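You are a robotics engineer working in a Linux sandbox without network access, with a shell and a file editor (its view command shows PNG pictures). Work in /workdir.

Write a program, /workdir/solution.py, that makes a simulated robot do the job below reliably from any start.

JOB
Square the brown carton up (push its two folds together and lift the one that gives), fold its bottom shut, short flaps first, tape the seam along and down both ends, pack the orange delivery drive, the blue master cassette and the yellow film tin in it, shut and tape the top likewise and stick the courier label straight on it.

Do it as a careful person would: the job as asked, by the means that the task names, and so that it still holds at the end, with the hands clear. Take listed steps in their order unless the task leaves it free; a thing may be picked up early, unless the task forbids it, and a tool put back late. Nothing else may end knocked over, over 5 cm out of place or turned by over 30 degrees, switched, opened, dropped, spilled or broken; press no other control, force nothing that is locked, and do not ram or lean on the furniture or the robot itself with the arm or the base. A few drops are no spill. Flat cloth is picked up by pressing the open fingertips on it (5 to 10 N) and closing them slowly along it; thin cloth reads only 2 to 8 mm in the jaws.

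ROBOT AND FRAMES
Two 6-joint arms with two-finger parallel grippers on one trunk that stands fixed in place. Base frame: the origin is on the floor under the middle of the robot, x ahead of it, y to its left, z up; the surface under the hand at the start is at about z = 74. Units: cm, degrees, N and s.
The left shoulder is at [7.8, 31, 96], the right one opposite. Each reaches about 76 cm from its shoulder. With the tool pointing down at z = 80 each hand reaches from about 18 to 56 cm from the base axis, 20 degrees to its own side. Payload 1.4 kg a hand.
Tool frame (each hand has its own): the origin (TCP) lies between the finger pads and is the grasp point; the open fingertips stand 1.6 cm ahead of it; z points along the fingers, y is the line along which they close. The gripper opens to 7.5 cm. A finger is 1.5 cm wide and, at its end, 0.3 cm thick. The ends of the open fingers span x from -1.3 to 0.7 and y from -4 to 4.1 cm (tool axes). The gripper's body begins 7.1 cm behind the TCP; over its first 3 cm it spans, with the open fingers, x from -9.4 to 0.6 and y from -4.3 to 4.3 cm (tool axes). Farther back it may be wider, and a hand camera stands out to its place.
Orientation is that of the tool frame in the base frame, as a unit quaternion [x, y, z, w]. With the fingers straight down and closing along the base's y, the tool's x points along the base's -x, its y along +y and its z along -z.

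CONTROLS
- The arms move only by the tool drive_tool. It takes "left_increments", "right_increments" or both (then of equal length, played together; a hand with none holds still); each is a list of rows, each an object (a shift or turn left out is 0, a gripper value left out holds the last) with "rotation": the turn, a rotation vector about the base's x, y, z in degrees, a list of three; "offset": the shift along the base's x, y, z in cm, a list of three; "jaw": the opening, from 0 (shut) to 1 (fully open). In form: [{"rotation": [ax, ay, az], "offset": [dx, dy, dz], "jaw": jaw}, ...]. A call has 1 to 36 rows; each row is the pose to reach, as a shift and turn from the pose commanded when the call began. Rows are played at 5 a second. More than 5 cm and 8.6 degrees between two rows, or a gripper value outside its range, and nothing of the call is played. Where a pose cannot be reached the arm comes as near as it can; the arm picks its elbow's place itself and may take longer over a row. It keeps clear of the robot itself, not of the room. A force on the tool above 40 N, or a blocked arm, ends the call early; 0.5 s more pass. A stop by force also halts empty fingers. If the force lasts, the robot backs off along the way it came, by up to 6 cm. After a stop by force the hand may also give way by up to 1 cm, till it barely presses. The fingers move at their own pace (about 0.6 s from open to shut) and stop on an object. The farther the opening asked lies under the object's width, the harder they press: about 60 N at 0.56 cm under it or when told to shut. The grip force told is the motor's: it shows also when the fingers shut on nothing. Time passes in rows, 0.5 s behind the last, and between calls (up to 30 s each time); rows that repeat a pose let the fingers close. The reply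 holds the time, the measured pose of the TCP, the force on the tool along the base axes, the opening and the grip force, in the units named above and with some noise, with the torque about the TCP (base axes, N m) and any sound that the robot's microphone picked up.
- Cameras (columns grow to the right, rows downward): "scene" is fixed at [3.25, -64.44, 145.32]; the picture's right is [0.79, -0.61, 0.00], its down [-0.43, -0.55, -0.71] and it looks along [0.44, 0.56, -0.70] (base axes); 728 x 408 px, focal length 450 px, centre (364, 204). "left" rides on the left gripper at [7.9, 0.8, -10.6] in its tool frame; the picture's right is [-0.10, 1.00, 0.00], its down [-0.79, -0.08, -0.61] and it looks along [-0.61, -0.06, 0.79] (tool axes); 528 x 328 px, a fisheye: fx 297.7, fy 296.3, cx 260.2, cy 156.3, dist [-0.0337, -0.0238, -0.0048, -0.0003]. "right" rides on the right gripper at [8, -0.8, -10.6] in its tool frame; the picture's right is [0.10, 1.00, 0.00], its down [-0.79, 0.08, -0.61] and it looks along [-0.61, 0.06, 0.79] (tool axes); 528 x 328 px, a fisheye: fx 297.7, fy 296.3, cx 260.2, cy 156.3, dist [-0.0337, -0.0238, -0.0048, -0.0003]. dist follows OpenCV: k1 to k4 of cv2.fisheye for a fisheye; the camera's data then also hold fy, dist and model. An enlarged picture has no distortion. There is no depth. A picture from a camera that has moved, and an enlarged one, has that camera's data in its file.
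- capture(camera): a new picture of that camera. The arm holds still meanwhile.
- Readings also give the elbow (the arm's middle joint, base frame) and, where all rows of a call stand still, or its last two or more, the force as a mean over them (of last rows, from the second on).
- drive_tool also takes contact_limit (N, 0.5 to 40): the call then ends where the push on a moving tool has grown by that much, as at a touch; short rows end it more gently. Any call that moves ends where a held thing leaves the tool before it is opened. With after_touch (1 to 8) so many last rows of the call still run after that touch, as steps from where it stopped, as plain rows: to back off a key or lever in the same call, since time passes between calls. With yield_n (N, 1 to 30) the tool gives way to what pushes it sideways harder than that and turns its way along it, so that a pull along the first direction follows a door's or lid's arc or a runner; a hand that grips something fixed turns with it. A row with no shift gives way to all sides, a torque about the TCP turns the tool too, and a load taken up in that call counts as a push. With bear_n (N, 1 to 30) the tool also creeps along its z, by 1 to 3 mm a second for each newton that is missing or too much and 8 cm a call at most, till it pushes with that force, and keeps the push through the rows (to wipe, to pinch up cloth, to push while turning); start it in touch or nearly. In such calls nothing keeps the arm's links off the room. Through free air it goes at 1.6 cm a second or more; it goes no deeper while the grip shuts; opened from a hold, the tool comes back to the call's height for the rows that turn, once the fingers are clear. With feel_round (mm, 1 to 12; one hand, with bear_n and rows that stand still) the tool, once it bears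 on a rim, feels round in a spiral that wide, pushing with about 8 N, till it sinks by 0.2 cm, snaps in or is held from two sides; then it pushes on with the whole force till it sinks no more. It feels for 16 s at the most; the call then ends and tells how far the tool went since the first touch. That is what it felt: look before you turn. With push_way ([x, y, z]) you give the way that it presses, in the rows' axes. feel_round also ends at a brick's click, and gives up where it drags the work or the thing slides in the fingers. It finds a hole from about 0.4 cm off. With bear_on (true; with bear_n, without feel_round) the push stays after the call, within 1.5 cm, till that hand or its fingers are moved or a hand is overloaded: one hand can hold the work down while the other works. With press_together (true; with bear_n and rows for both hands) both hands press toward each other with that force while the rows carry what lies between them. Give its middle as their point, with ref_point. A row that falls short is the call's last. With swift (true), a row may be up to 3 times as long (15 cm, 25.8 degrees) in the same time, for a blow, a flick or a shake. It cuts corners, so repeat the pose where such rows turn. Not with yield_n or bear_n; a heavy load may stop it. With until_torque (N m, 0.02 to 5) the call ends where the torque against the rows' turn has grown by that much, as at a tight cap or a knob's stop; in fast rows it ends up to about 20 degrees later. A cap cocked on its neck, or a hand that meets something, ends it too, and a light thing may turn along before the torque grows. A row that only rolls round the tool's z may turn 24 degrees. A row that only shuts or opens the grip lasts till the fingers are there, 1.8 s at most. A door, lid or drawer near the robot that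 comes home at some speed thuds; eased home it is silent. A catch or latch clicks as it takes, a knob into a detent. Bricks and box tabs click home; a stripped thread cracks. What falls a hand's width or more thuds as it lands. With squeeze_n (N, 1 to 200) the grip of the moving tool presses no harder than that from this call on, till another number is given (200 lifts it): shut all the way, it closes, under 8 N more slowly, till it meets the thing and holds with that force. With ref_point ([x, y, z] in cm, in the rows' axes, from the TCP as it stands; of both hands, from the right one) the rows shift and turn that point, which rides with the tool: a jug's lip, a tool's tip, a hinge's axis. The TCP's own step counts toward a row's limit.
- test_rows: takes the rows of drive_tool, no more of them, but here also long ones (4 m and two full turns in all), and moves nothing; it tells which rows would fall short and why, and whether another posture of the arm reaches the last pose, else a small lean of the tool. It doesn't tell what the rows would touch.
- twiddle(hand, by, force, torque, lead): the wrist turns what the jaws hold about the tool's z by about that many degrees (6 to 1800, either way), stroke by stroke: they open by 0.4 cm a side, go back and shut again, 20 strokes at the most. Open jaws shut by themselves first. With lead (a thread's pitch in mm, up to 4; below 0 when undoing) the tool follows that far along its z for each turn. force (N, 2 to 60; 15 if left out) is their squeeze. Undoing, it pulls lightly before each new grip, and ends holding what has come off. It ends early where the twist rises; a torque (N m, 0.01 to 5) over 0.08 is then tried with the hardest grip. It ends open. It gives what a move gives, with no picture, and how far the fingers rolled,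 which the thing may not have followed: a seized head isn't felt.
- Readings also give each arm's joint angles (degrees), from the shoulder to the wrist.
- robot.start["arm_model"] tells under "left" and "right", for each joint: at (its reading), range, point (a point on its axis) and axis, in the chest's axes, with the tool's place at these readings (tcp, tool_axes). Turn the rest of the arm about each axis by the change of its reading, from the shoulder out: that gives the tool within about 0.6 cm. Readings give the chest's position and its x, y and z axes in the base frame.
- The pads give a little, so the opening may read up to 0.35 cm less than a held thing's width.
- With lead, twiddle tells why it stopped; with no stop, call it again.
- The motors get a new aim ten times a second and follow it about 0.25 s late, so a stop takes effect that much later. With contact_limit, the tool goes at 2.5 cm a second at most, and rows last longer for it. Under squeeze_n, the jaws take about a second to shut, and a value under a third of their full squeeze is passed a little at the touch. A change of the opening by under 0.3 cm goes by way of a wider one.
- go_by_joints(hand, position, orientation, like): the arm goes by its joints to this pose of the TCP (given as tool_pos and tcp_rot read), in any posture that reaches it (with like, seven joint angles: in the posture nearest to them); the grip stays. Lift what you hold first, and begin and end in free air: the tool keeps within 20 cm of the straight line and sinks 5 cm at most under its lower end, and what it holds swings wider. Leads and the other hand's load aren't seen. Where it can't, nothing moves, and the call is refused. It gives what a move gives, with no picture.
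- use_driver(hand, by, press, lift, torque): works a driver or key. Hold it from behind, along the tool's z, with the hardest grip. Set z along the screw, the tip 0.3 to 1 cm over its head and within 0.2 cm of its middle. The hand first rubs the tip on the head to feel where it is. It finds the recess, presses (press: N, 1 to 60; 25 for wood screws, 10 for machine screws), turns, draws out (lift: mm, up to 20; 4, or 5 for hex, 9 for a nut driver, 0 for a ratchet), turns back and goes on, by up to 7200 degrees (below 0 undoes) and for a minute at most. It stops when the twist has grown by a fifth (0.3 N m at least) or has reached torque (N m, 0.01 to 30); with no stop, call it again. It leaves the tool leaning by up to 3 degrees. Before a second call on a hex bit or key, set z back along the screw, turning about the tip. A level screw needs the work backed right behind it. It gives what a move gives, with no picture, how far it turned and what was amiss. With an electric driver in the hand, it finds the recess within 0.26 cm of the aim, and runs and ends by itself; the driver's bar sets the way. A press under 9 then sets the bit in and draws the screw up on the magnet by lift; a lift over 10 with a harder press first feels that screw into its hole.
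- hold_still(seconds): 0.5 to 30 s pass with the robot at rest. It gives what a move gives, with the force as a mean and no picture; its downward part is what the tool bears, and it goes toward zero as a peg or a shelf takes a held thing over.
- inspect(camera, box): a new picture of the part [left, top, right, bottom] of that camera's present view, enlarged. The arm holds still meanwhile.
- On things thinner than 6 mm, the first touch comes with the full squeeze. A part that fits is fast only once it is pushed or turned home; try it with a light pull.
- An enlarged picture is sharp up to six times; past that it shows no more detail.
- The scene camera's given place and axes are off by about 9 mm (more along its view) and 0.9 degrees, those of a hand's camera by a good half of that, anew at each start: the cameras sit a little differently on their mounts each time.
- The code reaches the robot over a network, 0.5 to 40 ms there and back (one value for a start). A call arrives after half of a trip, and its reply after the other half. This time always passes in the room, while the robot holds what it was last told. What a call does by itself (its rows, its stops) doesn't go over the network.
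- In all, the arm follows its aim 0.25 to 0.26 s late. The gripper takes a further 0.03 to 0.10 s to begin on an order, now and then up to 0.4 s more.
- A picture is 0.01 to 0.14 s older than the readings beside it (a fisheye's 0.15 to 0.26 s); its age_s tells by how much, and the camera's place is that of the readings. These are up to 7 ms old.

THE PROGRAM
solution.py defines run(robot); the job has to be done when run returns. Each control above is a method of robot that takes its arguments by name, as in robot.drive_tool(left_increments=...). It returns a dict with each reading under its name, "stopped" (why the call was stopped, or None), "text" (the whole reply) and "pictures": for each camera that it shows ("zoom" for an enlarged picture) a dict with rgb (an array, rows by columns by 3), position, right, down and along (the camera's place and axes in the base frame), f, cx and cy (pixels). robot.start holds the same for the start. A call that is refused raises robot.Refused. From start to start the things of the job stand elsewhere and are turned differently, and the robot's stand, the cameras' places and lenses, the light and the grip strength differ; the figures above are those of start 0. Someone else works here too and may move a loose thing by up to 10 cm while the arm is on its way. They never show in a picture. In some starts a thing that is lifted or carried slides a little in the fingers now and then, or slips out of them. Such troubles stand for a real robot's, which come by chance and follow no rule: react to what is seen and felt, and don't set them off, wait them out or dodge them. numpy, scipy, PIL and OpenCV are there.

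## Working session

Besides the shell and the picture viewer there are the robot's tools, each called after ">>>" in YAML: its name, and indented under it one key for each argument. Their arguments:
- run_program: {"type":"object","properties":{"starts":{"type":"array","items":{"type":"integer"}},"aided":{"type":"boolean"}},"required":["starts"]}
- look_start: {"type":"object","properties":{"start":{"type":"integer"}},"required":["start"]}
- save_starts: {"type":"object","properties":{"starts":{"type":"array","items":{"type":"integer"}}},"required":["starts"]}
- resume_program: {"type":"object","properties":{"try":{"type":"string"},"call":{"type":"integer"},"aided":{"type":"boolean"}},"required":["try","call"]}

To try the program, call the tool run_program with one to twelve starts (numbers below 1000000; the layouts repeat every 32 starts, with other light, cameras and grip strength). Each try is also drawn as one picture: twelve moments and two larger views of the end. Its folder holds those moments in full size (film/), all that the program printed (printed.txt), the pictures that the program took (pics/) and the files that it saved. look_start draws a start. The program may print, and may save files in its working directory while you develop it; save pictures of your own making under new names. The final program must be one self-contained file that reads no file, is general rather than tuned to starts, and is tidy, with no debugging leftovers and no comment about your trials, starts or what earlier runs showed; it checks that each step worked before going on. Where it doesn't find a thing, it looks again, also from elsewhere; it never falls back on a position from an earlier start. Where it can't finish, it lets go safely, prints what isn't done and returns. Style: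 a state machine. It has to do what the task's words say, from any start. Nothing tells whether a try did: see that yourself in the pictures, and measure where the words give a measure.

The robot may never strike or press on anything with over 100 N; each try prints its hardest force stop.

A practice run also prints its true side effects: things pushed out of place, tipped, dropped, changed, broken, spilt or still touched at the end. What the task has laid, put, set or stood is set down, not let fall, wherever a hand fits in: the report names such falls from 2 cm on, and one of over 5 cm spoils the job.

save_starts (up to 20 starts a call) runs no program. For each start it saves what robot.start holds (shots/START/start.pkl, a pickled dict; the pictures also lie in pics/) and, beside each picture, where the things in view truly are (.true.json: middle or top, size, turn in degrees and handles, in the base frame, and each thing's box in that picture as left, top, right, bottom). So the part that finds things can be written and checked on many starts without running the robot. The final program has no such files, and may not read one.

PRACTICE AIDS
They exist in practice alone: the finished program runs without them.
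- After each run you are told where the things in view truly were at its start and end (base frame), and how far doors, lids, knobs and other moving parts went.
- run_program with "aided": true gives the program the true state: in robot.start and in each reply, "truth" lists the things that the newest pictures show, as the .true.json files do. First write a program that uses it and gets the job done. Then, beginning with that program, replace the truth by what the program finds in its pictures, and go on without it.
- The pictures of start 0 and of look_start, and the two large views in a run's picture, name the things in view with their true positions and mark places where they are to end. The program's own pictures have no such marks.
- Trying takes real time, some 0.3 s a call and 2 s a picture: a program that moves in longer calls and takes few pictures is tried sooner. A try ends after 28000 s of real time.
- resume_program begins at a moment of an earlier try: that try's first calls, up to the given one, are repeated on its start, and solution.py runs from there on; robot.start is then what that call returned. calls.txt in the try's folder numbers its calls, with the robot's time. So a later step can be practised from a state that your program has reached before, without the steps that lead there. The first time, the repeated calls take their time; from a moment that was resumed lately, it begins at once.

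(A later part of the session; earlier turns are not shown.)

```bash
cd /workdir && sed -n 1,360p src/f_job.py
```

```text
# ---------------------------------------------------------------- the job

def within(frame, *steps):
    """Steps that are given in a frame, in the base frame."""
    return [{hand: frame @ pose for hand, pose in step.items()} for step in steps]


def mirrored(at, pitch, tilt, force=NOTHING):
    """A step with the left fingertips at `at`, and the right hand as the left one's mirror image."""
    return {hand: finger(hand, vec(1, side, 1) * at, pitch, tilt, vec(1, side, 1) * force) for hand, side in SIDE.items()}


class Taper:
    """Guides the gun's roller over the carton. In the lid's frame x runs along the seam, away from the robot."""

    END = 11.6  # x of the roller's axis when it touches an end wall

    def __init__(self, eyes, lid):
        self.eyes, self.arms, self.lid = eyes, eyes.arms, lid
        self.hold, self.trim = Gun.TAPING_HOLD, NOTHING

    def step(self, x, z, lean, force=NOTHING):
        """The step that has the roller at x and z on the seam and the handle leaning back."""
        c, s, _ = spoke(lean)
        axes = np.array([(s, 0, -c), (c, 0, s), (0, -1, 0)]).T @ self.hold.R
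        return {"right": self.lid @ placing(self.hold.inv() @ Gun.ROLLER, (x, 0, z), axes, force)}

    def far_steps(self):
        return [self.step(self.END + 2.9, -5, 5), self.step(self.END, -1, 5, -5 * X)]

    def near_steps(self):
        return [self.step(-9, 1.3, 50, -6 * Z), self.step(-self.END - 1.6, -1, 56), self.step(-self.END, -1, 56, 5 * X),
                self.step(-self.END, -5.5, 56, 5 * X), self.step(-self.END - 4.5, -4, 33)]

    def steadying(self, x=1, yaw=0, tilt=35):
        """Steps that press the left fingertips on the lid, out of the other arm's way."""
        return within(self.lid, *({"left": finger("left", (x, y, z), 25, tilt, -press * Z, yaw)}
                                  for y, z, press in ((5, 4, 0), (3, 0.4, 0), (3, 0.4, 18))))

    def sight(self, views):
        """Find how the gun sits in the fingers."""
        gun = HeldGun(self.arms.pose("right"))
        share, gun.values = self.eyes.fit(gun, views, gun.values)
        if share < 0.3 or abs(gun.values[2]) > 15:
            raise Trouble("the tape gun does not sit right in the fingers")
        self.hold = gun.frame.inv() @ gun.tool

    def roll(self, x, z, lean, push=NOTHING, slack=0.7):
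        """Take the roller to a place, trimming the force on the axes that it is free on; tells if tape was heard to unwind."""
        arms, free, calls = self.arms, push == 0, len(self.arms.heard)
        limit = vec(3.0, 1.0 if push.any() else 2.0, 3.0)
        for _ in range(4):
            step = self.step(x, z, lean, push + self.trim * free)
            arms.move(step, speed=5, spin=25)
            point = step["right"].point
            miss = ((x, 0, z) - self.lid.inv() @ (arms.pose("right") @ point)) * free
            give = arms.model["right"].give(arms.joints("right"), point) @ self.lid.R
            compliance = np.radians(give.T @ (give * ArmModel.STIFFNESS[:, None]))
            self.trim = np.clip((self.trim + np.linalg.solve(compliance, miss)) * free, -limit, limit)
            if np.abs(miss[::2] if push.any() else miss).max() < slack:
                break
        if np.abs(miss[::2]).max() > slack + 1.5:
            raise Trouble("the tape gun is held up")
        return "rip" in arms.heard[calls:]

    def press(self, x, z, lean, way, forces, slack=0.7):
        """Roll to a place and press ever harder there till the tape takes; tells whether it did."""
        return any(self.roll(x, z, lean, force * way, slack) for force in forces)

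    def up_far_end(self):
        end = self.END
        self.roll(end + 1.9, -5, 5, slack=0.35)
        self.roll(end, -5, 5, -X)
        laid = [self.press(end, z, 5, -X, forces) for z, forces in ((-5, (3.5, 4.5, 5.5, 6.5)), (-3, (5, 6)), (-1.2, (5, 5.5)))]
        self.roll(end, -0.4, 5, -2.5 * X)
        self.roll(end, 0.2, 5, -1.2 * X)
        self.roll(end - 1.0, 1.9, 7)
        return laid

    def along(self, xs):
        return [self.press(x, 1.5, np.interp(x, (-9, -5, 1, 9), (50, 34, 18, 8)), -Z, (7, 8.5)) for x in xs]

    def down_near_end(self):
        end, laid = -self.END, []
        self.roll(-10, 1.8, 54, -Z, 1.5)
        self.roll(end - 1.4, 1.3, 56, slack=1.0)
        for z in (-1.0, -2.5):
            self.trim = NOTHING
            self.roll(end - 1.6, -1.0, 56, slack=0.5 if z > -2 else 3.0)
            self.roll(end - 1.4, z, 56, slack=0.5)
            laid.append(self.press(end - 0.5, z, 56, X, (2, 4, 5), 2.0))
        laid += [self.roll(end - 0.5, z, 56, 4.5 * X, 2.0) for z in (-3.5, -4.5, -5.5)]
        for lean in (48, 42, 37, 32):
            self.roll(end - 0.5, -5.4, lean, 3 * X, 3.0)
            if self.arms.heard[-1] == "snap":
                break
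        self.arms.move(self.near_steps()[-1], speed=6)
        return laid


class Job:
    """The state machine. Each state does one step, checks it, and returns the state to go on with."""

    def __init__(self, robot):
        self.arms = Arms(robot)
        self.carton, self.gun, self.feeder = Carton(), Gun(), Feeder()
        self.items = [Item("delivery drive", "orange", (9.1, 5.5, 2.0), (6.4, 3.7), 3.6),
                      Item("film tin", "yellow", (5.5, 5.5, 2.1), (3.9, 2.8), -5.6),
                      Item("master cassette", "blue", (7.5, 5.2, 1.7), (6.0, 3.6), 0.5, layer=2.1)]
        self.pilot = Pilot(self.arms, [self.carton, self.gun, self.feeder, *self.items])
        self.eyes = Eyes(self.arms, self.pilot)
        self.unpacked = list(self.items)
        self.gun_home = self.flat_place = self.tape_place = self.pack_place = None
        self.label_tilt = 0

    def run(self):
        again = {self.square_up: self.lay_out, self.stand_up: self.lay_out, self.take_gun: self.long_flaps,
                 self.tape: self.long_flaps}
        state, troubles = self.survey, collections.Counter()
        while state:
            try:
                state = state()
            except (Trouble, self.arms.robot.Refused) as trouble:
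                print(f"{state.__name__}: {trouble}")
                troubles[state] += 1
                if not self.recover() or troubles[state] > 3:
                    print(f"Not done: {state.__name__} and the steps after it.")
                    return
                state = again.get(state, state)

    def recover(self):
        """Put down what the hands hold, take them away and look at the carton; tells whether that went well."""
        arms, pilot = self.arms, self.pilot
        for _ in range(3):
            try:
                for hand in HANDS:
                    pose, empty = arms.pose(hand), not len(pilot.cargo[hand])
                    arms.move({hand: pose}, jaws={hand: min(arms.width(hand) + 1.5, OPENING)} if empty else {})
                    if pose.p[2] < TABLE + 25:
                        arms.move({hand: pose.shifted(4 * Z - 2 * pose.R[:, 2])}, speed=8)
                if self.gun not in pilot.things:
                    self.lay_gun_down()
                pilot.park()
                if self.gun_home:
                    self.eyes.locate(self.carton)
                return True
            except (Trouble, arms.robot.Refused) as trouble:
                print(f"recover: {trouble}")
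        return False

    def come_to(self, thing, hand, plan, opening):
        """Go to the first of the steps that plan() gives and look again from there; returns the steps planned anew."""
        for _ in range(4):
            self.pilot.go(plan()[0], {hand: opening})
            before = thing.frame.p
            if not self.eyes.measure(thing, self.eyes.look([hand])):
                self.eyes.locate(thing, [hand])
            if np.linalg.norm(thing.frame.p - before) < 1.5:
                steps = plan()
                self.pilot.go(steps[0], {hand: opening})
                return steps
        raise Trouble(f"the {thing.name} does not stay in its place")

    # ---- looking round and making room

    def survey(self):
        self.eyes.survey(self.carton, [self.gun, self.feeder, *self.items])
        self.eyes.locate(self.gun, ["right"])
        for thing in (self.feeder, *self.items):
            self.eyes.locate(thing, ["left"])
        self.gun_home = self.gun.frame
        return self.plan

    def plan(self):
        """Pick the places where the carton is squared up, taped and packed."""
        front, pilot = self.eyes.front, self.pilot
        fixed = Solids(self.feeder.parts() + self.gun.parts())
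        swept = Solids(self.feeder.parts() + self.gun.parts() + self.gun.parts([*self.gun.values[:2], 60]))

        def spots(x, y, outline, solids):
            grid = [vec(x + dx, y + dy, TABLE) for dx in (0, 2, -2, -4) for dy in range(-10, 15, 2)]
            return sorted(grid, key=lambda p: 2 * abs(p[0] - x) + abs(p[1] - y) - 9 * min(0, solids.distance(p + outline).min()))[:9]

        def taping(spot, yaw):
            tapers = [Taper(self.eyes, level(*spot[:2], yaw, height)) for height in (16.4, 10.1)]
            return [step for taper in tapers for step in
                    taper.far_steps() + [{**taper.steadying()[-1], **step} for step in taper.near_steps()]]

        def packing(spot, yaw):
            return [step for item in self.items for step in self.lowering(item, level(*spot[:2], yaw))]

        def squaring(spot):
            return [step for phase in self.popping(Pose(spot + 11.6 * Y)) + self.clasping(Pose(spot)) for step in phase[:7]]

        choice, _ = pilot.choose(taping, spot=spots(np.clip(front + 10, 42, 48), -3, drum(0, 0, 14.5, [3]), swept), yaw=(-28, -33, -23))
        self.tape_place = level(*choice["spot"][:2], choice["yaw"])
        choice, _ = pilot.choose(packing, spot=spots(np.clip(front + 9, 38, 47), max(3, front - 26), drum(0, 0, 13, [3]), swept), yaw=(60, 50, 70))
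        self.pack_place = level(*choice["spot"][:2], choice["yaw"])
        x, y = self.tape_place.p[:2]
        outline = slab(range(-12, 15, 2), range(-26, 13, 2), [3])
        self.flat_place = Pose(pilot.choose(squaring, fixed, spot=spots(x, y + 2, outline, fixed))[0]["spot"])
        return self.clear

    def clear(self):
        """Slide the things to pack out of the carton's way, to where the left hand reaches them well."""
        needed = [self.flat_place @ slab((-12, 12), (-24, 11), (0, 9)), self.flat_place @ slab((-2, 10), (10, 23), (0, 9)),
                  self.tape_place @ drum(0, 0, 14.5, (0, 9)), self.pack_place @ drum(0, 0, 13, (0, 9))]
        for item in sorted(self.items, key=lambda item: self.pilot.reach("left", item.frame.p)):
            self.make_handy(item, needed)
        return self.lay_out

    def make_handy(self, item, needed):
        neighbours = Solids(self.feeder.parts() + [other.parts()[0] for other in self.unpacked if other is not item])
        needed = Solids(needed)

        def faults(points, spare):
            points = points + Z
            return np.maximum([item.radius + spare - needed.distance(points),
                               item.radius + spare + 1 - neighbours.distance(points),
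                               item.radius + spare - 2 - self.eyes.bare_table(points),
                               self.pilot.reach("left", points) - 46 + spare,
                               29 + spare - points[..., 0]], 0).sum(0)

        for _ in range(6):
            if faults(item.frame.p, 0.0) == 0:
                return
            begin = item.frame.p
            grid = slab(range(22, 75), range(-20, 48), [TABLE])
            goal = grid[np.argmin(30 * faults(grid, 1.5) + np.linalg.norm(grid - begin, axis=1) - 1.05 * grid[:, 1])]
            if np.linalg.norm(goal - begin) < 2.0:
                return
            self.drag(item, self.slide_way(item, goal, grid[::2]))
            self.eyes.locate(item, ["left"])
        raise Trouble(f"the {item.name} could not be slid within reach")

    def slide_way(self, item, goal, turns):
        """A way over the table with one turn, clear of the feeder and, as far as can be, of the other things."""
        begin, shares = item.frame.p, np.linspace(0, 1, 12)[:, None, None]
        hard, soft = Solids(self.feeder.parts()), self.pilot.solids(item)
        costs = 0
        for end in (begin, goal):
            points = end + shares * (turns - end) + 0.5 * Z
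            short = [weight * np.maximum(item.radius + 1 - room, 0) ** 2 for weight, room in
                     ((3, hard.distance(points)), (1, soft.distance(points)), (1, self.eyes.bare_table(points) + 2),
                      (1, points[..., 0] - 30 + item.radius))]
            costs = costs + np.linalg.norm(turns - end, axis=1) * (1 + np.sum(short, 0).mean(0))
        return [begin, turns[np.argmin(costs)], goal]

    def drag(self, item, way):
        """Draw a thing over the table with a fingertip on its middle, or, from far off, between the fingers."""
        arms, pilot = self.arms, self.pilot
        points = np.vstack([np.linspace(a, b, 8)[:-1] for a, b in zip(way, way[1:])] + way[-1:])
        hand = "right" if pilot.reach("left", way[0]) > max(pilot.reach("right", way[0]), 62) else "left"
        pinch = pilot.reach(hand, way[0]) > 63
        if pinch or hand == "right":
            points = points[:np.argmax(pilot.reach("left", points) < 58) + 1]

        def pressing(pitch, roll, yaw):
            def at(point, force=NOTHING):
                lean = np.interp(pilot.reach(hand, point), (25, 45, 56, 62), (8, 22, 25, 35)) + pitch
                return {hand: finger(hand, point + (item.height + 0.3) * Z, lean, 0, force, pilot.outward(hand, point) + yaw, roll)}
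            pulls = [at(b, -4 * Z + 1.5 * unit(b - a + 1e-6)) for a, b in zip(points, points[1:])]
            return [at(points[0] + 3 * Z), at(points[0]), at(points[0], -4 * Z), *pulls, at(points[-1]), at(points[-1] + 4 * Z)]

        def pinching(pitch, share):
            outward = pilot.outward(hand, points[0])
            yaw = outward + share * wrap(item.values[2] - outward, 180) * (not item.round)
            grip = 1.6 * Z + (3.8 - item.length / 2) * spoke(yaw)
            return [{hand: finger(hand, point + grip, pitch, yaw=yaw)}
                    for point in (points[0] + 4 * Z, points[0] + Z, *points, points[-1] + 5 * Z)]

        steps = (pilot.steps(pinching, pilot.solids(item), pitch=(42, 46, 50, 53), share=(1.0, 0.7)) if pinch else
                 pilot.steps(pressing, pilot.solids(item), pitch=(0, -8, 5), roll=(0, -25, 25), yaw=(0, 20, -20)))
        pilot.park(OTHER[hand])
        self.come_to(item, hand, lambda: steps, OPENING * pinch)
        if np.linalg.norm(item.frame.p - points[0]) > 0.9:
            return
        arms.move(*steps[1:3], speed=5)
        if pinch:
            arms.move(jaws={hand: 0})
        arms.move(*steps[3:-1], speed=5 if pinch else 9)
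        if pinch:
            arms.move(jaws={hand: OPENING})
        arms.move(steps[-1])
        item.values[:2] = points[-1, :2]

    def lay_out(self):
        """Slide the flat carton to where both its folds are free."""
        carton = self.carton
        others, outline = self.pilot.solids(carton), slab(np.linspace(-11.5, 11.5, 9), np.linspace(-23, 10, 12), [1])
        for _ in range(4):
            self.eyes.locate(carton)
            begin = carton.frame @ Pose(R=turn(Z, -90))
            if (begin.gap(self.flat_place) < (1.8, 7)).all():
                return self.square_up

            def on(frame, height, force=NOTHING):
                return within(frame @ Pose(-6.5 * Y), mirrored(vec(0, 11, height), 25, 10, force))[0]

            def frames(aside):
                return [begin.shifted(aside).toward(self.flat_place, share) for share in np.linspace(0, 1, 6)]

            def room(aside):
                return min(2.0, *(others.distance(frame @ outline).min() for frame in frames(aside))) - 0.05 * np.abs(aside).sum()

            way = [on(frame, 1.0, -5 * Z) for frame in [begin] + frames(max(slab((0, -3), (1, 4, 7), [0]), key=room))]
            for before, step in zip(way, way[1:]):
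                for hand, pose in step.items():
                    pose.force += 2.0 * unit(pose @ TIP - before[hand] @ TIP)
            self.pilot.go(on(begin, 4), dict.fromkeys(HANDS, 0))
            self.arms.move(on(begin, 1.0), *way, on(self.flat_place, 1.0), on(self.flat_place, 5), speed=8)
            carton.values[:3] = *self.flat_place.p[:2], heading(self.flat_place.R[:, 1])
        raise Trouble("the flat carton did not slide to its place")

    # ---- squaring the carton up

    @staticmethod
    def popping(anchor, span=33.0):
        """Steps that push the flat carton against the left fingertips, lift its right fold, push it open and let go."""
        def step(angle, length, push):
            along = turn(X, -angle) @ -Y
            return {"left": finger("left", 0.1 * Z, 10, 30 + 0.5 * angle, 0.6 * push * along[1] * Y - (3 + 0.3 * push) * Z),
                    "right": finger("right", length * along + 0.1 * Z, 10, 18 - 1.9 * angle, -push * along - 2 * Z * (angle == 0))}

        def beside(height):
            return {"left": finger("left", height * Z, 10, 30), "right": finger("right", (0, -36.4, height), 10, 18)}

        def opening(corner, push):
            c, s, _ = spoke(corner)
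            return {"left": finger("left", 0.1 * Z, 10, 50, vec(0, -0.6 * push, -4)),
                    "right": finger("right", (0, -21 - 13 * c, 13 * s - 2.3), 10, -3, push * Y)}

        away = {"left": finger("left", (0, 3.5, 5), 10, 50), "right": finger("right", (0, -31, 14), 10, 0)}
        phases = ([beside(4), step(0, 36.4, 0)], [step(0, span, 1), step(0, span, 8)],
                  [step(angle, span, 8) for angle in (5, 10, 15, 20)], [step(20, span, push) for push in range(12, 35, 2)],
                  [opening(corner, 4) for corner in (58, 72, 86, 100)], [opening(70, 1), opening(52, 0), away])
        return [within(anchor, *phase) for phase in phases]

    def square_up(self):
        carton, arms = self.carton, self.arms

        def span():
            return np.linalg.norm(arms.tip("left") - arms.tip("right"))

        anchor = carton.frame @ Pose(11.6 * X, turn(Z, -90))
        lower, close, *_ = self.popping(anchor)
        self.pilot.go(lower[0], dict.fromkeys(HANDS, 0))
        arms.move(lower[1], speed=6)
        arms.move(*close, speed=3)
        if not 30.0 < span() < 33.8:
            raise Trouble("the flat carton is not between the fingertips")
        _, _, lift, harder, push, leave = self.popping(Pose((*arms.tip("left")[:2], TABLE), anchor.R), span())
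        arms.move(lift[0], speed=3)
        arms.move(*lift[1:], speed=6)
        for step in harder:
            before = span()
            arms.move(step, speed=4)
            if span() < min(before - 0.8, 30.5):
                break
        else:
```

```bash
cd /workdir && sed -n 360,713p src/f_job.py
```

```text
        else:
            arms.move(*lift[::-1], *close[::-1], *lower[::-1], speed=6)
            raise Trouble("the folds did not give")
        arms.move(*push, speed=6)
        arms.move(*leave, speed=8)
        carton.values[3] = carton.SLANTED
        self.eyes.locate(carton)
        if carton.values[3] < 25:
            raise Trouble("the carton stayed flat")
        return self.stand_up

    @staticmethod
    def clasping(frame, corner=48.0):
        """Steps that push the lying, slanted carton square by its short bottom flaps and clasp it there."""
        def step(angle, gap=0.0, push=0.0, tilt=-3):
            c, s, _ = spoke(angle)
            up, out = vec(0, -c, s), vec(0, s, c)
            left = vec(-7.4, 10, 0.35) + 5.0 * up + (0.55 + gap) * out
            edge = vec(-7.8, -10, 0.35) + 12.7 * up - 0.35 * out
            right = edge - (0, gap + (1.1 if tilt < 20 else 0.2), 2.6)
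            along = unit(left - (edge if tilt < 20 else right))
            return {"left": finger("left", left, 30, 35 + 0.62 * (angle - 48), -push * along),
                    "right": finger("right", right, 30, tilt, push * along)}

        return [within(frame, step(corner, 3.5)),
                within(frame, step(corner), *(step(angle, 0, 3.5) for angle in np.linspace(corner, 98, 5)), step(96, 0, 3.5, 65))]

    def stand_up(self):
        """Lift the carton by its short bottom flaps, so that it swings bottom up, and crease them to hold it square."""
        carton, arms = self.carton, self.arms
        frame = carton.frame @ Pose(R=turn(Z, -90))
        near, clasp = self.clasping(frame, carton.values[3])
        self.pilot.go(near[0], dict.fromkeys(HANDS, 0))
        arms.move(*clasp, speed=4)
        begin = Pose((arms.tip("left") + arms.tip("right")) / 2, frame.R)
        first = begin.inv() @ arms.tip("left")
        last = np.linalg.norm(first) * unit(vec(-2.2, 10, 0))
        end = level(*self.flat_place.p[:2], 0, 21.2)

        def holding(left, pitch, tilt=65, push=3.5, press=0.0):
            return {hand: finger(hand, side * left, pitch, tilt, -side * push * unit(left) - press * Z) for hand, side in SIDE.items()}

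        high = end.shifted(vec(-3.5, 0, 1.8))
        lift = [within(begin.toward(high, share), holding(np.linalg.norm(first) * unit(first + (last - first) * share ** 2),
                                                          30 - 15 * share))[0] for share in (0, 0.3, 0.6, 0.85, 1)]
        arms.move(*lift, speed=6, dwell=3)
        crease = [within(end.shifted(offset), holding(last, 15))[0] for offset in (-1.5 * X, -2 * Z)]
        for angle in (20, 40, 60, 80):
            c, s, _ = spoke(angle)
            crease += within(end.shifted((3.5 * c + 0.5 * s - 5.5) * Z), holding(last - 3.5 * s * Y, 15, 65 - 0.4 * angle, 5 * c, 4 * s))
        arms.move(*crease, speed=4)
        arms.move(*within(end, holding(last + 5 * Y, 15, 30, 0)), speed=6)
        carton.lying, carton.upper, carton.values = False, (25, 0), vec(*end.p[:2], 97, 100)
        self.eyes.locate(carton)
        if abs(carton.values[3] - 90) > 25:
            raise Trouble("the carton does not stand square")
        return self.short_flaps

    # ---- flaps

    def facing(self, yaw, height=0.0):
        """The standing carton's frame, by whichever end heads nearer to `yaw`."""
        x, y, own = self.carton.values[:3]
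        return level(x, y, yaw + wrap(own - yaw, 180), height)

    def short_flaps(self):
        """Bend the short flaps far in, one while the other keeps the carton square, so that they spring back level."""
        carton, arms = self.carton, self.arms
        frame = self.facing(90, carton.waist + carton.SHORT_HINGE) @ Pose(R=turn(Z, -90))
        rest = carton.upper[0]

        def plan(hand, pitch):
            def on(angle, push=0.0, gap=0.0):
                c, s, _ = spoke(angle)
                normal = vec(0, c, s)
                at = vec(-1.5, 10.17 - 5.6 * s, 5.6 * c) + (0.4 + gap) * normal
                return {hand: mirrored(at, pitch, np.interp(angle, (25, 90, 155), (40, 18, 7)), -push * normal)[hand]}

            fold = [on(angle, min(0.25 * (angle - rest), 5.5)) for angle in np.linspace(rest, 120, 8)]
            bend, wait = [on(138, 5.5), on(156, 6), on(156, 6), on(138, 4), on(120, 2.5)], [on(120, 4)] * 5
            return within(frame, on(rest, 0, 3), *fold, *(bend + wait if hand == "left" else wait + bend), on(95), on(75), on(75, 0, 9))

        steps = self.pilot.pair(plan, self.pilot.solids(carton), pitch=(18, 24, 30, 36))
        self.pilot.go(steps[0], dict.fromkeys(HANDS, 0))
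        for phase in (steps[1:11], steps[11:16], steps[16:]):
            arms.move(*phase, speed=6)
        carton.upper, carton.values[3] = (88, 0), 90
        self.eyes.locate(carton)
        return self.long_flaps

    def swing(self, place, tolerance=(2.0, 6.0)):
        """Pinch a long flap and slide the standing carton round to a place."""
        carton, arms = self.carton, self.arms
        for _ in range(4):
            begin = self.facing(heading(place.R[:, 0]))
            if (begin.gap(place) < tolerance).all():
                return
            least = wrap(heading(place.R[:, 0]) - heading(begin.R[:, 0]))

            def plan(hand, side, back, lean, pitch, angle):
                hold = Pose((0, side * 6.67, carton.lid + 4.4), turn(Z, back) @ turn(Y, -lean) @ DOWN)
                way = [Pose(begin.toward(place, share).p, turn(Z, share * angle) @ begin.R) @ hold for share in np.linspace(0, 1, 7)]
                first, last = (Pose(pose.p + 5 * Z, turn(spoke(self.pilot.outward(hand, pose.p) - 90), pitch) @ pose.R)
                               for pose in (way[0], way[-1]))
                return [{hand: pose} for pose in (first, *way, last)]

            steps = self.pilot.steps(plan, self.pilot.solids(carton), hand=("right", "left"), side=(1, -1), back=(0, 180),
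                                     lean=(0, 15, -15, 30, -30), pitch=(10, 25), angle=(least, least - math.copysign(180, least)))
            (hand,) = steps[0]
            self.pilot.park(OTHER[hand])
            self.pilot.go(steps[0], {hand: 4.5})
            arms.move(steps[1], speed=6)
            arms.move(jaws={hand: 0})
            arms.move(*steps[2:-1], spin=30, speed=10)
            arms.move(jaws={hand: 3.5})
            arms.move(steps[-1], speed=8)
            carton.values[:3] = *place.p[:2], heading(place.R[:, 0])
            self.eyes.locate(carton)
        raise Trouble("the carton did not slide to its place")

    def long_flaps(self):
        """Fold both long flaps down and leave the left hand's open fingers across the seam."""
        carton, arms = self.carton, self.arms
        self.swing(self.tape_place)
        lid = self.facing(0, carton.lid)

        def plan(hand, pitch, tilt, x):
            def on(angle, gap=0.0):
                c, s, _ = spoke(angle)
                normal = vec(0, c, s)
                at = vec(x, 6.67 - 5.4 * s, 5.4 * c - 0.18) + (0.4 + gap) * normal
                return {hand: mirrored(at, pitch, tilt - angle * 20 / 90, -min(0.3 * angle, 7.5) * normal)[hand]}
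            return within(lid, on(0, 2.5), *(on(angle) for angle in (0, 10, 25, 40, 55, 70, 80, 90)))

        steps = self.pilot.pair(plan, self.pilot.solids(carton), pitch=(15, 25, 35, 45, 55), tilt=(48,), x=(0, -2, -4))
        self.pilot.go(steps[0], dict.fromkeys(HANDS, 0))
        arms.move(*steps[1:], speed=4)
        if any((lid.inv() @ arms.tip(hand))[2] > 1.8 for hand in HANDS):
            raise Trouble("the long flaps did not go down")
        carton.upper = (90, 90)

        def spread(y, z, press=0.0):
            return {"left": finger("left", (-5, y, z), 33, 0, -press * Z)}

        keep = finger("right", lid.inv() @ arms.tip("right"), 10, 52, -8.5 * Z)
        arms.move(*within(lid, {"left": finger("left", (-2, 4.3, 7.5), 35, 20), "right": keep}))
        arms.move(*within(lid, spread(1.8, 6.5)), jaws={"left": 3.6})
        arms.move(*within(lid, spread(1.5, 4), spread(0.4, 2.5, 5), spread(0, 0.5, 8), spread(0, 0.5, 22)), speed=4)
        arms.move(*within(lid, {"right": finger("right", (0, -10, 6), 10, 52)}))
        return self.take_gun

    # ---- taping

    def slide_gun(self, goal):
        """Slide the gun round over the table by its handle."""
        gun, arms = self.gun, self.arms
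        self.grasp_gun(Gun.SLIDING_HOLD)
        way = [gun.frame.toward(goal, share) @ Gun.SLIDING_HOLD for share in np.linspace(0, 1, 6)]
        arms.move(*({"right": Pose(pose.p, pose.R, 3 * Z, Gun.SLIDING_HOLD.inv() @ Gun.MIDDLE)} for pose in way), {"right": way[-1]})
        arms.move(jaws={"right": 5})
        arms.move({"right": way[-1].shifted(7 * Z)})
        gun.values[:] = *goal.p[:2], heading(goal.R[:, 0])
        self.eyes.locate(gun, ["right"])

    def grasp_gun(self, hold):
        steps = self.come_to(self.gun, "right", lambda: within(self.gun.frame, {"right": hold.shifted(9 * Z)}, {"right": hold}), 6)
        self.arms.move(steps[1], speed=8)
        self.arms.move(jaws={"right": 0})
        if not 1.7 < self.arms.width("right") < 2.7:
            raise Trouble("the tape gun's handle is not in the fingers")

    def take_gun(self):
        """Take the gun with the camera on the roller's side, turning it on the table first if the wrist needs that."""
        gun, arms, pilot = self.gun, self.arms, self.pilot
        self.eyes.locate(gun, ["right"])

        def plan(yaw, nearer):
            hold = level(gun.values[0] - nearer, gun.values[1], yaw) @ Gun.TAPING_HOLD
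            return [{"right": hold}, {"right": hold.shifted(7 * Z)}]

        if pilot.choose(plan, yaw=[gun.values[2]], nearer=[0])[1] < 0:
            choice, _ = pilot.choose(plan, yaw=range(30, 75, 10), nearer=(0, 2, 4, 6, 8))
            self.slide_gun(level(gun.values[0] - choice["nearer"], gun.values[1], choice["yaw"]))
        self.grasp_gun(Gun.TAPING_HOLD)
        hold, to_tool = arms.aim["right"], Gun.TAPING_HOLD.inv()
        arms.load["right"] = (Gun.WEIGHT, to_tool @ Gun.MIDDLE)
        pilot.things.remove(gun)
        pilot.cargo["right"] = np.column_stack([to_tool @ [(0, 0, 2.9), Gun.ROLLER, (-17.5, -2.5, 2.9)], (6.0, 3.0, 2.0)])
        arms.move({"right": hold.shifted(Z)}, {"right": hold.shifted(9 * Z)}, speed=8)
        return self.tape

    def tape(self):
        """Roll tape up the far end, along the seam and down the near end, and tip the gun to cut it."""
        carton, arms, pilot = self.carton, self.arms, self.pilot
        taper = Taper(self.eyes, self.facing(0, carton.lid))
        pilot.go(taper.far_steps()[0])
        views = self.eyes.look(["scene", *HANDS])
        self.eyes.measure(carton, views[:1])
        taper.lid = lid = self.facing(0, carton.lid)
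        taper.sight(views)
        print(taper.up_far_end())
        taper.roll(9.3, 1.9, 7, slack=0.5)
        taper.roll(9.3, 1.4, 8, -3 * Z)
        print(taper.along((9.2, 7.2, 5.2)))

        def aside(yaw, pitch):
            return within(lid, {"left": finger("left", (0, 17, 7), pitch, 0, yaw=yaw)})

        arms.move(*within(lid, *({"left": finger("left", at, pitch)} for at, pitch in (((-5, 0, 0.5), 33), ((-6, 2, 3), 40), ((-6, 9, 3), 40)))), speed=8)
        arms.move(*pilot.steps(aside, pilot.solids(), yaw=(-30, -15, 0), pitch=(35, 45)))
        print(taper.along(np.linspace(3.1, -9, 7)))

        def steady(**values):
            return [{**left, **right} for right in [{}] + taper.near_steps() for left in taper.steadying(**values)]

        steadying = pilot.steps(steady, x=(1, 3, -1, 5), yaw=(0, -20, 20), tilt=(35, 28, 42))[:3]
        arms.move(*steadying, speed=10, jaws={"left": 0})
        print(taper.down_near_end())
        arms.move(*steadying[::-1], speed=10)
        return self.lay_gun_down

    def lay_gun_down(self):
        gun, arms, pilot = self.gun, self.arms, self.pilot
        hold = gun.frame @ Gun.TAPING_HOLD
        pilot.park("left")
        pilot.go({"right": hold.shifted(7 * Z)})
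        arms.move({"right": hold}, speed=6)
        arms.load["right"], pilot.cargo["right"] = (0.0, NOTHING), np.empty((0, 4))
        arms.move({"right": hold})
        arms.move(jaws={"right": 5})
        pilot.things.append(gun)
        arms.move({"right": hold.shifted(7 * Z)})
        self.eyes.locate(self.carton)
        return self.take_label if self.carton.floored else self.turn_over

    # ---- turning over and packing

    def turn_over(self):
        """Lift the carton by the long flaps that it stands on, so that it swings round, and set it on its bottom."""
        carton, arms = self.carton, self.arms
        begin, others = self.facing(0), self.pilot.solids(carton)
        swept = slab(range(0, 19, 2), (-8, 0, 8), [5])
        frame = max((level(*begin.p[:2], yaw) for yaw in (0, -10, -20, -30)), key=lambda f: min(others.distance(f @ swept).min(), 0))

        def plan(hand, pitch, tilt):
            def at(x, z, push=4.0, gap=0.0):
                return {hand: mirrored(vec(x, 7.1 + gap, z), pitch, tilt, -push * Y)[hand]}

            return (within(begin, at(-2, 3.8, 0, 3), at(-2, 3.8, 0), at(-2, 3.8)) +
                    within(frame, at(-2, 3.8), at(-1, 7), at(0, 10.5), at(-2, 13), at(-2, 16), at(0, 19), at(2, 19), at(2, 12.7),
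                           at(2, 12.7, 0), at(2, 13, 0, 3.5)))

        steps = self.pilot.pair(plan, others, pitch=(15, 25, 35, 45, 55), tilt=(60, 55, 50))
        self.pilot.go(steps[0], dict.fromkeys(HANDS, 0))
        arms.move(*steps[1:], speed=5)
        carton.floored, carton.upper = True, (0, 0)
        self.eyes.locate(carton)
        return self.pack

    def lowering(self, item, frame):
        """Steps that take an item into the carton, the hand leaning to keep its camera over the flaps."""
        back = 180 if item.place > 0 else 0
        x = math.copysign(max(abs(item.place), 2.5), item.place)
        return within(frame, *({"left": finger("left", (x, 0, z), -12 if item.layer else -17, yaw=back)}
                               for z in (19.5, 6 + item.layer, 1.1 + item.layer)))

    def pack(self):
        """Put the next item into the carton."""
        carton, arms, pilot, item = self.carton, self.arms, self.pilot, self.unpacked[0]
        self.swing(self.pack_place, (3.0, 10.0))
        pilot.park("right")
        self.eyes.locate(item, ["left"])
        self.make_handy(item, [carton.frame @ slab((-10.5, 10.5), (-7, 7), (0, 9))])
        frame = self.facing(heading(self.pack_place.R[:, 0]))
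        over, low, down = self.lowering(item, frame)
        offset = max(2.5 - abs(item.place), 0)

        def plan(yaw, lean):
            return within(item.frame @ Pose(R=turn(Z, yaw)), *({"left": finger("left", (-offset, 0, z), -lean)} for z in (5, 0.45)))

        above, grasp = self.come_to(item, "left", lambda: pilot.steps(
            plan, pilot.solids(item), None, OPENING, yaw=range(0, 360, 45 if item.round else 180),
            lean=np.arange(12 if item.layer else 17, -4, -2.5)), OPENING)
        arms.move(grasp, speed=6)
        arms.move(jaws={"left": 0}, squeeze_n=30)
        arms.move(above, speed=8)
        if abs(arms.width("left") - item.width) > 0.7:
            raise Trouble(f"the {item.name} is not in the fingers")
        pilot.things.remove(item)
        pilot.cargo["left"] = np.array([(x - offset, 0, 1.0, 2.5) for x in (3 - item.length / 2, item.length / 2 - 3)])
        pilot.go(over)
        arms.move(low, speed=10)
        arms.move(down, speed=4)
        arms.move(jaws={"left": item.width + 1.0}, squeeze_n=200)
        pilot.cargo["left"] = np.empty((0, 4))
        arms.move(low, over, speed=10)
        self.unpacked.remove(item)
        self.eyes.locate(carton)
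        return self.pack if self.unpacked else self.short_flaps

    # ---- label, and tidying up

    def take_label(self):
        arms, pilot = self.arms, self.pilot
        self.eyes.locate(self.feeder, ["left"])

        def plan(pitch, tilt):
            return within(self.feeder.frame, *({"left": finger("left", (x, 0, z), pitch, tilt, roll=-90)}
                                               for x, z in ((-8, 8), (-3.8, 7.5), (-6.8, 9), (-11, 14))))

        choice, _ = pilot.choose(plan, pilot.solids(self.feeder), None, 3.4, pitch=(65, 60, 55), tilt=(10, 20, 30, 40, 0))
        before, edge, *away = plan(**choice)
        self.label_tilt = choice["tilt"]
        pilot.go(before, {"left": 3.4})
        arms.move(edge, speed=5)
        arms.move(jaws={"left": 0})
        arms.move(*away, speed=4)
        pilot.cargo["left"] = np.array([(0, 0, z, 4.0) for z in (4, 8)])
        return self.stick_label

    def stick_label(self):
        arms, pilot = self.arms, self.pilot
        lid = self.facing(0, self.carton.lid)

        def left(x, z, pitch=64):
            return {"left": lid @ finger("left", (x, 0, z), pitch, self.label_tilt, roll=-90)}

        def right(x, z, press=0.0):
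            return {"right": lid @ finger("right", (x, 0, z), 35, 0, -press * Z, yaw=65)}

        pilot.go(left(-2, 8))
        arms.move(left(-2, 4.5), left(-3.1, 1.6), speed=3)
        pilot.cargo["left"] = np.zeros((1, 4))
        pilot.go(right(4, 4), {"right": 0})
        pilot.cargo["left"] = np.empty((0, 4))
        arms.move(right(4, 0.3), right(4, 0.3, 8), speed=5)
        arms.move(left(-3.1, 1.8), jaws={"left": 1.1}, dwell=3)
        arms.move(left(-5.4, 2.2), left(-8, 2.5), left(-10, 5), speed=4)
        pilot.park("left")
        arms.move(right(4, 0.3), right(4, 3), right(-3, 3), right(-3, 0.3), right(-3, 0.3, 8), right(-3, 0.3), right(-3, 5), speed=8)
        self.eyes.locate(self.carton)
        return self.tidy

    def tidy(self):
        """Slide the gun back to where it lay and take the hands away."""
        self.eyes.locate(self.gun, ["right"])
        if (self.gun.frame.gap(self.gun_home) > (2.5, 12)).any():
            self.slide_gun(self.gun_home)
        self.pilot.park()
        return None


def run(robot):
    Job(robot).run()
```

```bash
cd /workdir && cat exp/a2.py src/z_dev.py && cat tools/logs.sh tmp/t2.py
```

```text
# whole job with real vision; logs errors against the truth (if aided)
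import functools, builtins
def instrument(job,s):
    E=job.eyes; aided=bool(s.T); inner=E.measure; fit=E.fit; F=[]
    def f(*a): r=fit(*a); F.append(r); return r
    def measure(t,views,*a):
        F.clear(); ok=inner(t,views,*a); sh,v=max(F,key=lambda r:r[0]); e=0*v
        if aided:
            try: e=v-true_values(s.T,s.fresh,t); e[2]=wrap(e[2],180)*(t.name!='film tin')
            except Exception: pass
        if not ok or sh<.5 or (abs(e)>vec(.7,.7,3,4)[:len(e)]).any(): log('  #%d see %s %s %.2f err %s'%(s.n,t.name.split()[-1],'' if ok else 'NO',sh,f1(e)))
        return ok
    E.measure,E.fit=measure,f
    sight=Taper.sight
    def logged(self,views):
        F.clear()
        try: sight(self,views)
        finally: log('  #%d held gun %.2f'%(s.n,F[0][0]),f1(F[0][1]),'roller',f1(self.lid.inv()@(job.arms.pose('right')@self.hold.inv()@Gun.ROLLER))); aided and status(job,'  ')
    Taper.sight=logged
    globals()['print']=lambda *a,**k: builtins.print(*a,**k) if 'file' in k else (log('!! #%d'%s.n,*a),aided and ':' in str(a[0]) and 'Not done' not in a[0] and status(job,'  '))
    def wrapstate(name):
        g=getattr(job,name)
        @functools.wraps(g)
        def state():
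            t0=time.process_time(); nxt=g()
            if aided: status(job,'== %s'%name)
            else: log('#%d t%.0f == %s'%(s.n,job.arms.reading['t'],name))
            snapshot(job,nxt and nxt.__name__); s.save()
            if name=='plan': log('  front %.0f flat'%E.front,f1(job.flat_place.p[:2],0),'tape',f1(job.tape_place.p[:2],0),'%.0f'%heading(job.tape_place.R[:,0]),'pack',f1(job.pack_place.p[:2],0),'%.0f'%heading(job.pack_place.R[:,0]))
            if name=='pack' and aided:
                B,_=true_box(s.T,s.fresh); log('  ',[f1(B.inv()@s.T[TRUE_NAME[t.name]]['centre'])+' t%.0f'%s.T[TRUE_NAME[t.name]]['tilt'] for t in job.items if t not in job.unpacked])
            if name in OPT.get('v','').split(','): snap(s,job.carton.bounds()[0],18)
            return None if name==OPT.get('u') else nxt
        setattr(job,name,state)
    for n in STATES: 
        if hasattr(job,n): wrapstate(n)
    if 'r' in OPT:
        left=[int(OPT['r'])]; rec=job.recover
        def recover(*a):
            left[0]-=1
            if left[0]<0: snap(s,job.carton.bounds()[0],25); return False
            return rec(*a)
        job.recover=recover
STATES='survey plan clear lay_out square_up stand_up short_flaps long_flaps take_gun tape lay_gun_down turn_over pack take_label stick_label tidy'.split()
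def main(s):
    job=Job(s); instrument(job,s); trace_moves(job,OPT.get('t','').split(','))
    if s.saved: name=restore(job,s.saved); job.survey=getattr(job,OPT.get('s') or name)
    job.run(); log('cpu %.0f'%time.process_time())

# ---------------- development only ----------------
import pickle, os, time, glob
np.set_printoptions(precision=2, suppress=True, linewidth=200)
_LOG = None
def log(*a):
    global _LOG
    if _LOG is None: _LOG = open('log.txt', 'a')
    print(*a, file=_LOG, flush=True)

class Spy:
    """Wraps robot: numbers calls, keeps truth, saves everything."""
    def __init__(self, robot, resume=None):
        self._r = robot; self.Refused = robot.Refused; self.start = dict(robot.start); self.n = 0
        self.T = {}; self.rec = []; self.saved = None
        if resume:
            d = glob.glob('/workdir/runs/%03d_start%s' % (resume[0], resume[2]))[0]; self.n = resume[1]
            self.rec = [r for r in pickle.load(open(d + '/rec.pkl', 'rb')) if r['n'] <= self.n]
            if 'arm_model' not in self.start: self.start['arm_model'] = self.rec[0]['reply']['arm_model']
            for r in self.rec:
                self._truth(r['reply'])
            for r in self.rec[::-1]:
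                if 'left_tool_pos' in r['reply']:
                    for k, v in r['reply'].items(): self.start.setdefault(k, v)
                    break
            self.saved = next((r['state'] for r in self.rec[::-1] if 'state' in r), None); self.exact = 'state' in self.rec[-1]
        else:
            self.rec.append(dict(n=0, name='start', args={}, reply=self._strip(self.start)))
        self._truth(self.start)
    def _strip(self, r):
        r = dict(r); r['pictures'] = {c: {k: v for k, v in p.items() if k != 'rgb'} for c, p in r.get('pictures', {}).items()}
        return r
    def _truth(self, r):
        self.fresh = set()
        for t in r.get('truth', []) or []:
            n = t['name'].replace('brown carton ', '').replace('brown ', ''); self.T[n] = t; self.fresh.add(n)
    def __getattr__(self, name):
        f = getattr(self._r, name)
        def call(**k):
            try: r = f(**k)
            except self.Refused as e:
                self.n += 1; log('REFUSED', name, e); raise
            self.n += 1; self._truth(r)
            self.rec.append(dict(n=self.n, name=name, args=k, reply=self._strip(r)))
            for c, p in r.get('pictures', {}).items():
                os.makedirs('my', exist_ok=True); cv2.imwrite('my/%03d_%s.png' % (self.n, k.get('camera', c)), p['rgb'][:, :, ::-1])
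            if r.get('stopped'): log('  #%d stopped: %s' % (self.n, r['stopped']))
            for line in r['text'].split('\n'):
                if not line.startswith(('t:', 'left_', 'right_', 'chest', 'taken', 'stops so far', 'heard: rip')) and 'joints allow' not in line and 'times; it' not in line and line != r.get('stopped'): log('  #%d' % self.n, line[:200])
            return r
        return call
    def save(self):
        pickle.dump(self.rec, open('rec.pkl', 'wb'))
    def carton(self):
        T = self.T
        def a(n): return ('%d' % T[n]['now'] + ('' if n in self.fresh else '?')) if n in T else '-'
        if 'left wall' not in T: return ''
        try: B, th = true_box(T, self.fresh)
        except Exception: return 'box?'
        return ('box %s y%.0f r%.0f p%.0f th%.0f bot %s top %s' % (','.join('%.1f' % x for x in B.p), heading(B.R[:, 0]) - 90, math.degrees(math.asin(B.R[2, 0])), math.degrees(math.atan2(B.R[2, 1], B.R[2, 2])), th,
            '/'.join(a(w + ' bottom flap') for w in ('left', 'right', 'front', 'back')), '/'.join(a(w + ' top flap') for w in ('left', 'right', 'front', 'back')))).replace('/-', '/0', 2 * ('right top flap' not in T)).replace('/0?', '/0').replace(' 0?', ' 0').replace(' bot 0/0/0/0', '').replace(' top 0/0/0/0', '')

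def proj(p,P):
    d=P-p['position']; z=d@p['along']; return p['cx']+p['f']*(d@p['right'])/z, p['cy']+p['f']*(d@p['down'])/z
def snap(s,c,cm=22):
    sc=s.rec[0]['reply']['pictures']['scene']; c=np.array(c,float)
    w=min(203,cm*sc['f']/((c-sc['position'])@sc['along']))
    u,v=proj(sc,c); u=min(max(u,w*1.78),728-w*1.78); v=min(max(v,w),408-w)
    return s.inspect(camera='scene',box=[int(u-w*1.78),int(v-w),int(u+w*1.78),int(v+w)])

def true_box(T, names=None):
    """Carton frame from truth: x to left wall, y front->back, z to top; origin at centre. Returns pose, shear angle."""
    names = names if names is not None else T
    th = next((T[w]['now'] if w != 'back wall' else 180 - T[w]['now'] for w in ('left wall', 'right wall', 'back wall') if w in names), T['left wall']['now'])
    d = vec(-math.cos(math.radians(th)), math.sin(math.radians(th)), 0); n = vec(d[1], -d[0], 0)
    mid = {'front': -6.5 * d - .175 * Y, 'back': 6.5 * d + .175 * Y, 'left': 10 * X + .175 * n, 'right': -10 * X - .175 * n}
    a, b = [], []
    for k, m in mid.items():
        w = 'carton' if k == 'front' else k + ' wall'
        if w in names: a.append(m); b.append(T[w]['centre'])
        for e, sg in (('top', 1), ('bottom', -1)):
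            f = '%s %s flap' % (k, e)
            if f in names: a.append(m + sg * (4.8 if k in ('front', 'back') else 4.45) * Z); b.append(T[f]['pivot'])
    a, b = np.array(a), np.array(b)
    R = Rotation.align_vectors(b - b.mean(0), a - a.mean(0))[0].as_matrix()
    return Pose(b.mean(0) - R @ a.mean(0), R), th


def f1(v, n=1): return ','.join('%.*f' % (n, x) for x in v)
TRUE_NAME = {'delivery drive': 'orange delivery drive', 'film tin': 'yellow film tin', 'master cassette': 'blue master cassette', 'tape gun': 'red tape gun'}
def true_values(T, fresh, thing, lying=None):
    if thing.name == 'carton':
        try: B, th = true_box(T, fresh); assert len([n for n in fresh if 'flap' in n or 'wall' in n]) > 3
        except Exception: B, th = true_box(T)
        if thing.lying if lying is None else lying: return vec(*(B @ (-6.5 * spoke(180 - th)))[:2], heading(B.R[:, 0]), th)
        return vec(*B.p[:2], heading(B.R[:, 0]), th if B.R[2, 2] > 0 else 180 - th)
    if thing.name == 'label feeder':
        t = T.setdefault('label0', T['courier label']); return vec(*t['centre'][:2], t['yaw'] + 90)
    t = T[TRUE_NAME[thing.name]]; p = np.array(t['centre'], float)
    if thing.name == 'tape gun': p = p + turn(Z, t['yaw']) @ vec(3.4, .85, 0)
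    return vec(*p[:2], t.get('yaw', 0))

def status(job, tag=''):
    A = job.arms; s = A.robot; t = '#%d t%.0f %s ' % (s.n, A.reading['t'], tag)
    try: B, th = true_box(s.T, s.fresh)
    except Exception: B = Pose()
    if abs(B.R[2, 2]) > 0.97: B = Pose(B.p + 4.98 * Z, turn(Z, wrap(heading(B.R[:, 0]) - 30, 180) + 30))
    for h in HANDS:
        gun = A.load[h][0] > 3; pt = Gun.TAPING_HOLD.inv() @ Gun.ROLLER if gun else TIP; p = B.inv() @ (A.pose(h) @ pt)
        if np.linalg.norm(p) < 25: t += '%s[%s] F%s w%.1f| ' % (h[0].upper(), f1(p), f1(B.R.T @ A.push(h, pt), 1 if gun else 0), A.width(h))
        if gun and 'red tape gun' in s.fresh:
            t += '%s ' % (A.reading.get('heard') or ''); g = s.T['red tape gun']; c = np.array(g['centre']); E = A.pose(h) @ Gun.TAPING_HOLD.inv()
            R = Rotation.align_vectors([unit(c - g['handles'][0])], [E.R @ unit(vec(9.35, 1.75, 0))])[0].as_matrix() @ E.R
            t += 'true %s a%.0f| ' % (f1(B.inv() @ (c + R @ vec(14.1, -5, 0))), heading((-R[2, 0], R[:, 0] @ B.R[:, 0])))
    log(t, s.carton())

def snapshot(job, state):
    A = job.arms; s, r, mv = A.robot, A.reading, A.__dict__.pop('move', None); A.robot = A.reading = None
    def enc(o):
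        if isinstance(o, Pose): return ('Pose', o.__dict__)
        if isinstance(o, Thing): return ('Thing', o.name)
        if isinstance(o, dict): return {k: enc(v) for k, v in o.items()}
        if isinstance(o, list): return [enc(v) for v in o]
        return o
    plain = lambda o: {k: enc(v) for k, v in o.__dict__.items() if not isinstance(v, (Arms, Pilot, Eyes)) and k not in ('robot', 'reading', 'model') and not callable(v)}
    d = dict(state=state, job=plain(job), arms=plain(A), pilot=plain(job.pilot), eyes=plain(job.eyes), bias={h: A.model[h].bias for h in HANDS},
             things={t.name: {k: v for k, v in t.__dict__.items() if k in ('values', 'lying', 'floored', 'upper', 'base')} for t in all_things(job)})
    s.rec[-1]['state'] = pickle.dumps(d); A.robot, A.reading = s, r
    if mv: A.move = mv
def all_things(job): return [v for v in job.__dict__.values() if isinstance(v, Thing)] + job.items
def restore(job, saved):
    d = pickle.loads(saved); names = {t.name: t for t in all_things(job)}
    def dec(o):
        if isinstance(o, tuple) and len(o) == 2 and isinstance(o[0], str): return Pose(**o[1]) if o[0] == 'Pose' else names[o[1]]
        if isinstance(o, dict): return {k: dec(v) for k, v in o.items()}
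        if isinstance(o, list): return [dec(v) for v in o]
        return o
    for k, o in (('job', job), ('arms', job.arms), ('pilot', job.pilot), ('eyes', job.eyes)): o.__dict__.update(dec(d[k]))
    for h in HANDS: job.arms.model[h].bias = d['bias'][h]
    for n, v in d['things'].items(): names[n].__dict__.update(v)
    if not job.arms.robot.exact: [job.arms.take_as_read(h) for h in HANDS]
    return d['state']

def trace_moves(job, states):
    A = job.arms; inner = A.move
    def move(*a, **k):
        import sys; f = sys._getframe(1).f_code.co_name
        for part in ([[x] for x in a] if f + '+' in states and a else [a]):
            try: inner(*part, **k)
            finally:
                if f in states or f + '+' in states: status(job, f[:5])
    A.move = move

def drive(job, state, until=None):
    """Plain loop over the states, without retries."""
    while state:
        t0 = time.process_time(); name = state.__name__; state = state()
        status(job, '== %s cpu%.0f' % (name, time.process_time() - t0)); snapshot(job, state and state.__name__)
        if not REPLICA: job.arms.robot.save()
        if until and until(job, name): break

_choose = Pilot.choose
def _logged_choose(self, plan, *a, **k):
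    import sys; choice, room = _choose(self, plan, *a, **k)
    if room < float(OPT.get('room', 0)): log('  ROOM %.1f' % room, plan.__qualname__.replace('.<locals>', '')[4:], {n: v if isinstance(v, str) else np.round(v).tolist() for n, v in choice.items()})
    return choice, room
Pilot.choose = _logged_choose
OPT = {}
#!/bin/bash
# logs.sh [run] [grep -v pattern]: logs of all starts of a run
cd /workdir; r=${1:-$(ls runs | tail -1 | cut -c1-3)}; date +%H:%M
for d in runs/${r}_*; do echo "--- $d"; grep -v -E "${2:-^$}" $d/log.txt | cut -c1-190; done
import sys; sys.path.insert(0,'tools')
from play import *
def tr(run,st,a,b):
    rec=load_rec((run,st))
    for k in range(a,b+1):
        r=rec.get(k)
        if not r or r['name']!='drive_tool' or 'red tape gun' not in truth_of(r): continue
        y=r['reply']; T=truth_upto(rec,k); g=T['red tape gun']; c=np.array(g['centre']); tool=Rotation.from_quat(y['right_tcp_rot']).as_matrix()
        B,th=true_box(T); d=unit(c-g['handles'][0]); gy=tool[:,1]*np.sign(tool[:,1]@d)
        R=Rotation.align_vectors([d,gy],[unit(vec(9.35,1.75,0)),Y],[99,1])[0].as_matrix(); p=B.inv()@(c+R@vec(14.1,-5,0))
        n=vec(*spoke(th)[1::-1],0)*np.sign(p[0]); dist=(p-10*np.sign(p[0])*X)@n-.35; n=R.T@B.R@-n; z=-p[2]-4.98
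        if dist<1.7 and z<0: print(run,'#%d d%.2f y%.1f z%.1f dir%.0f yaw%.1f'%(k,dist,p[1],z,heading(n),math.degrees(math.asin(n[2]))),y.get('heard') or '')
for a in eval(sys.argv[1]): tr(*a)
```

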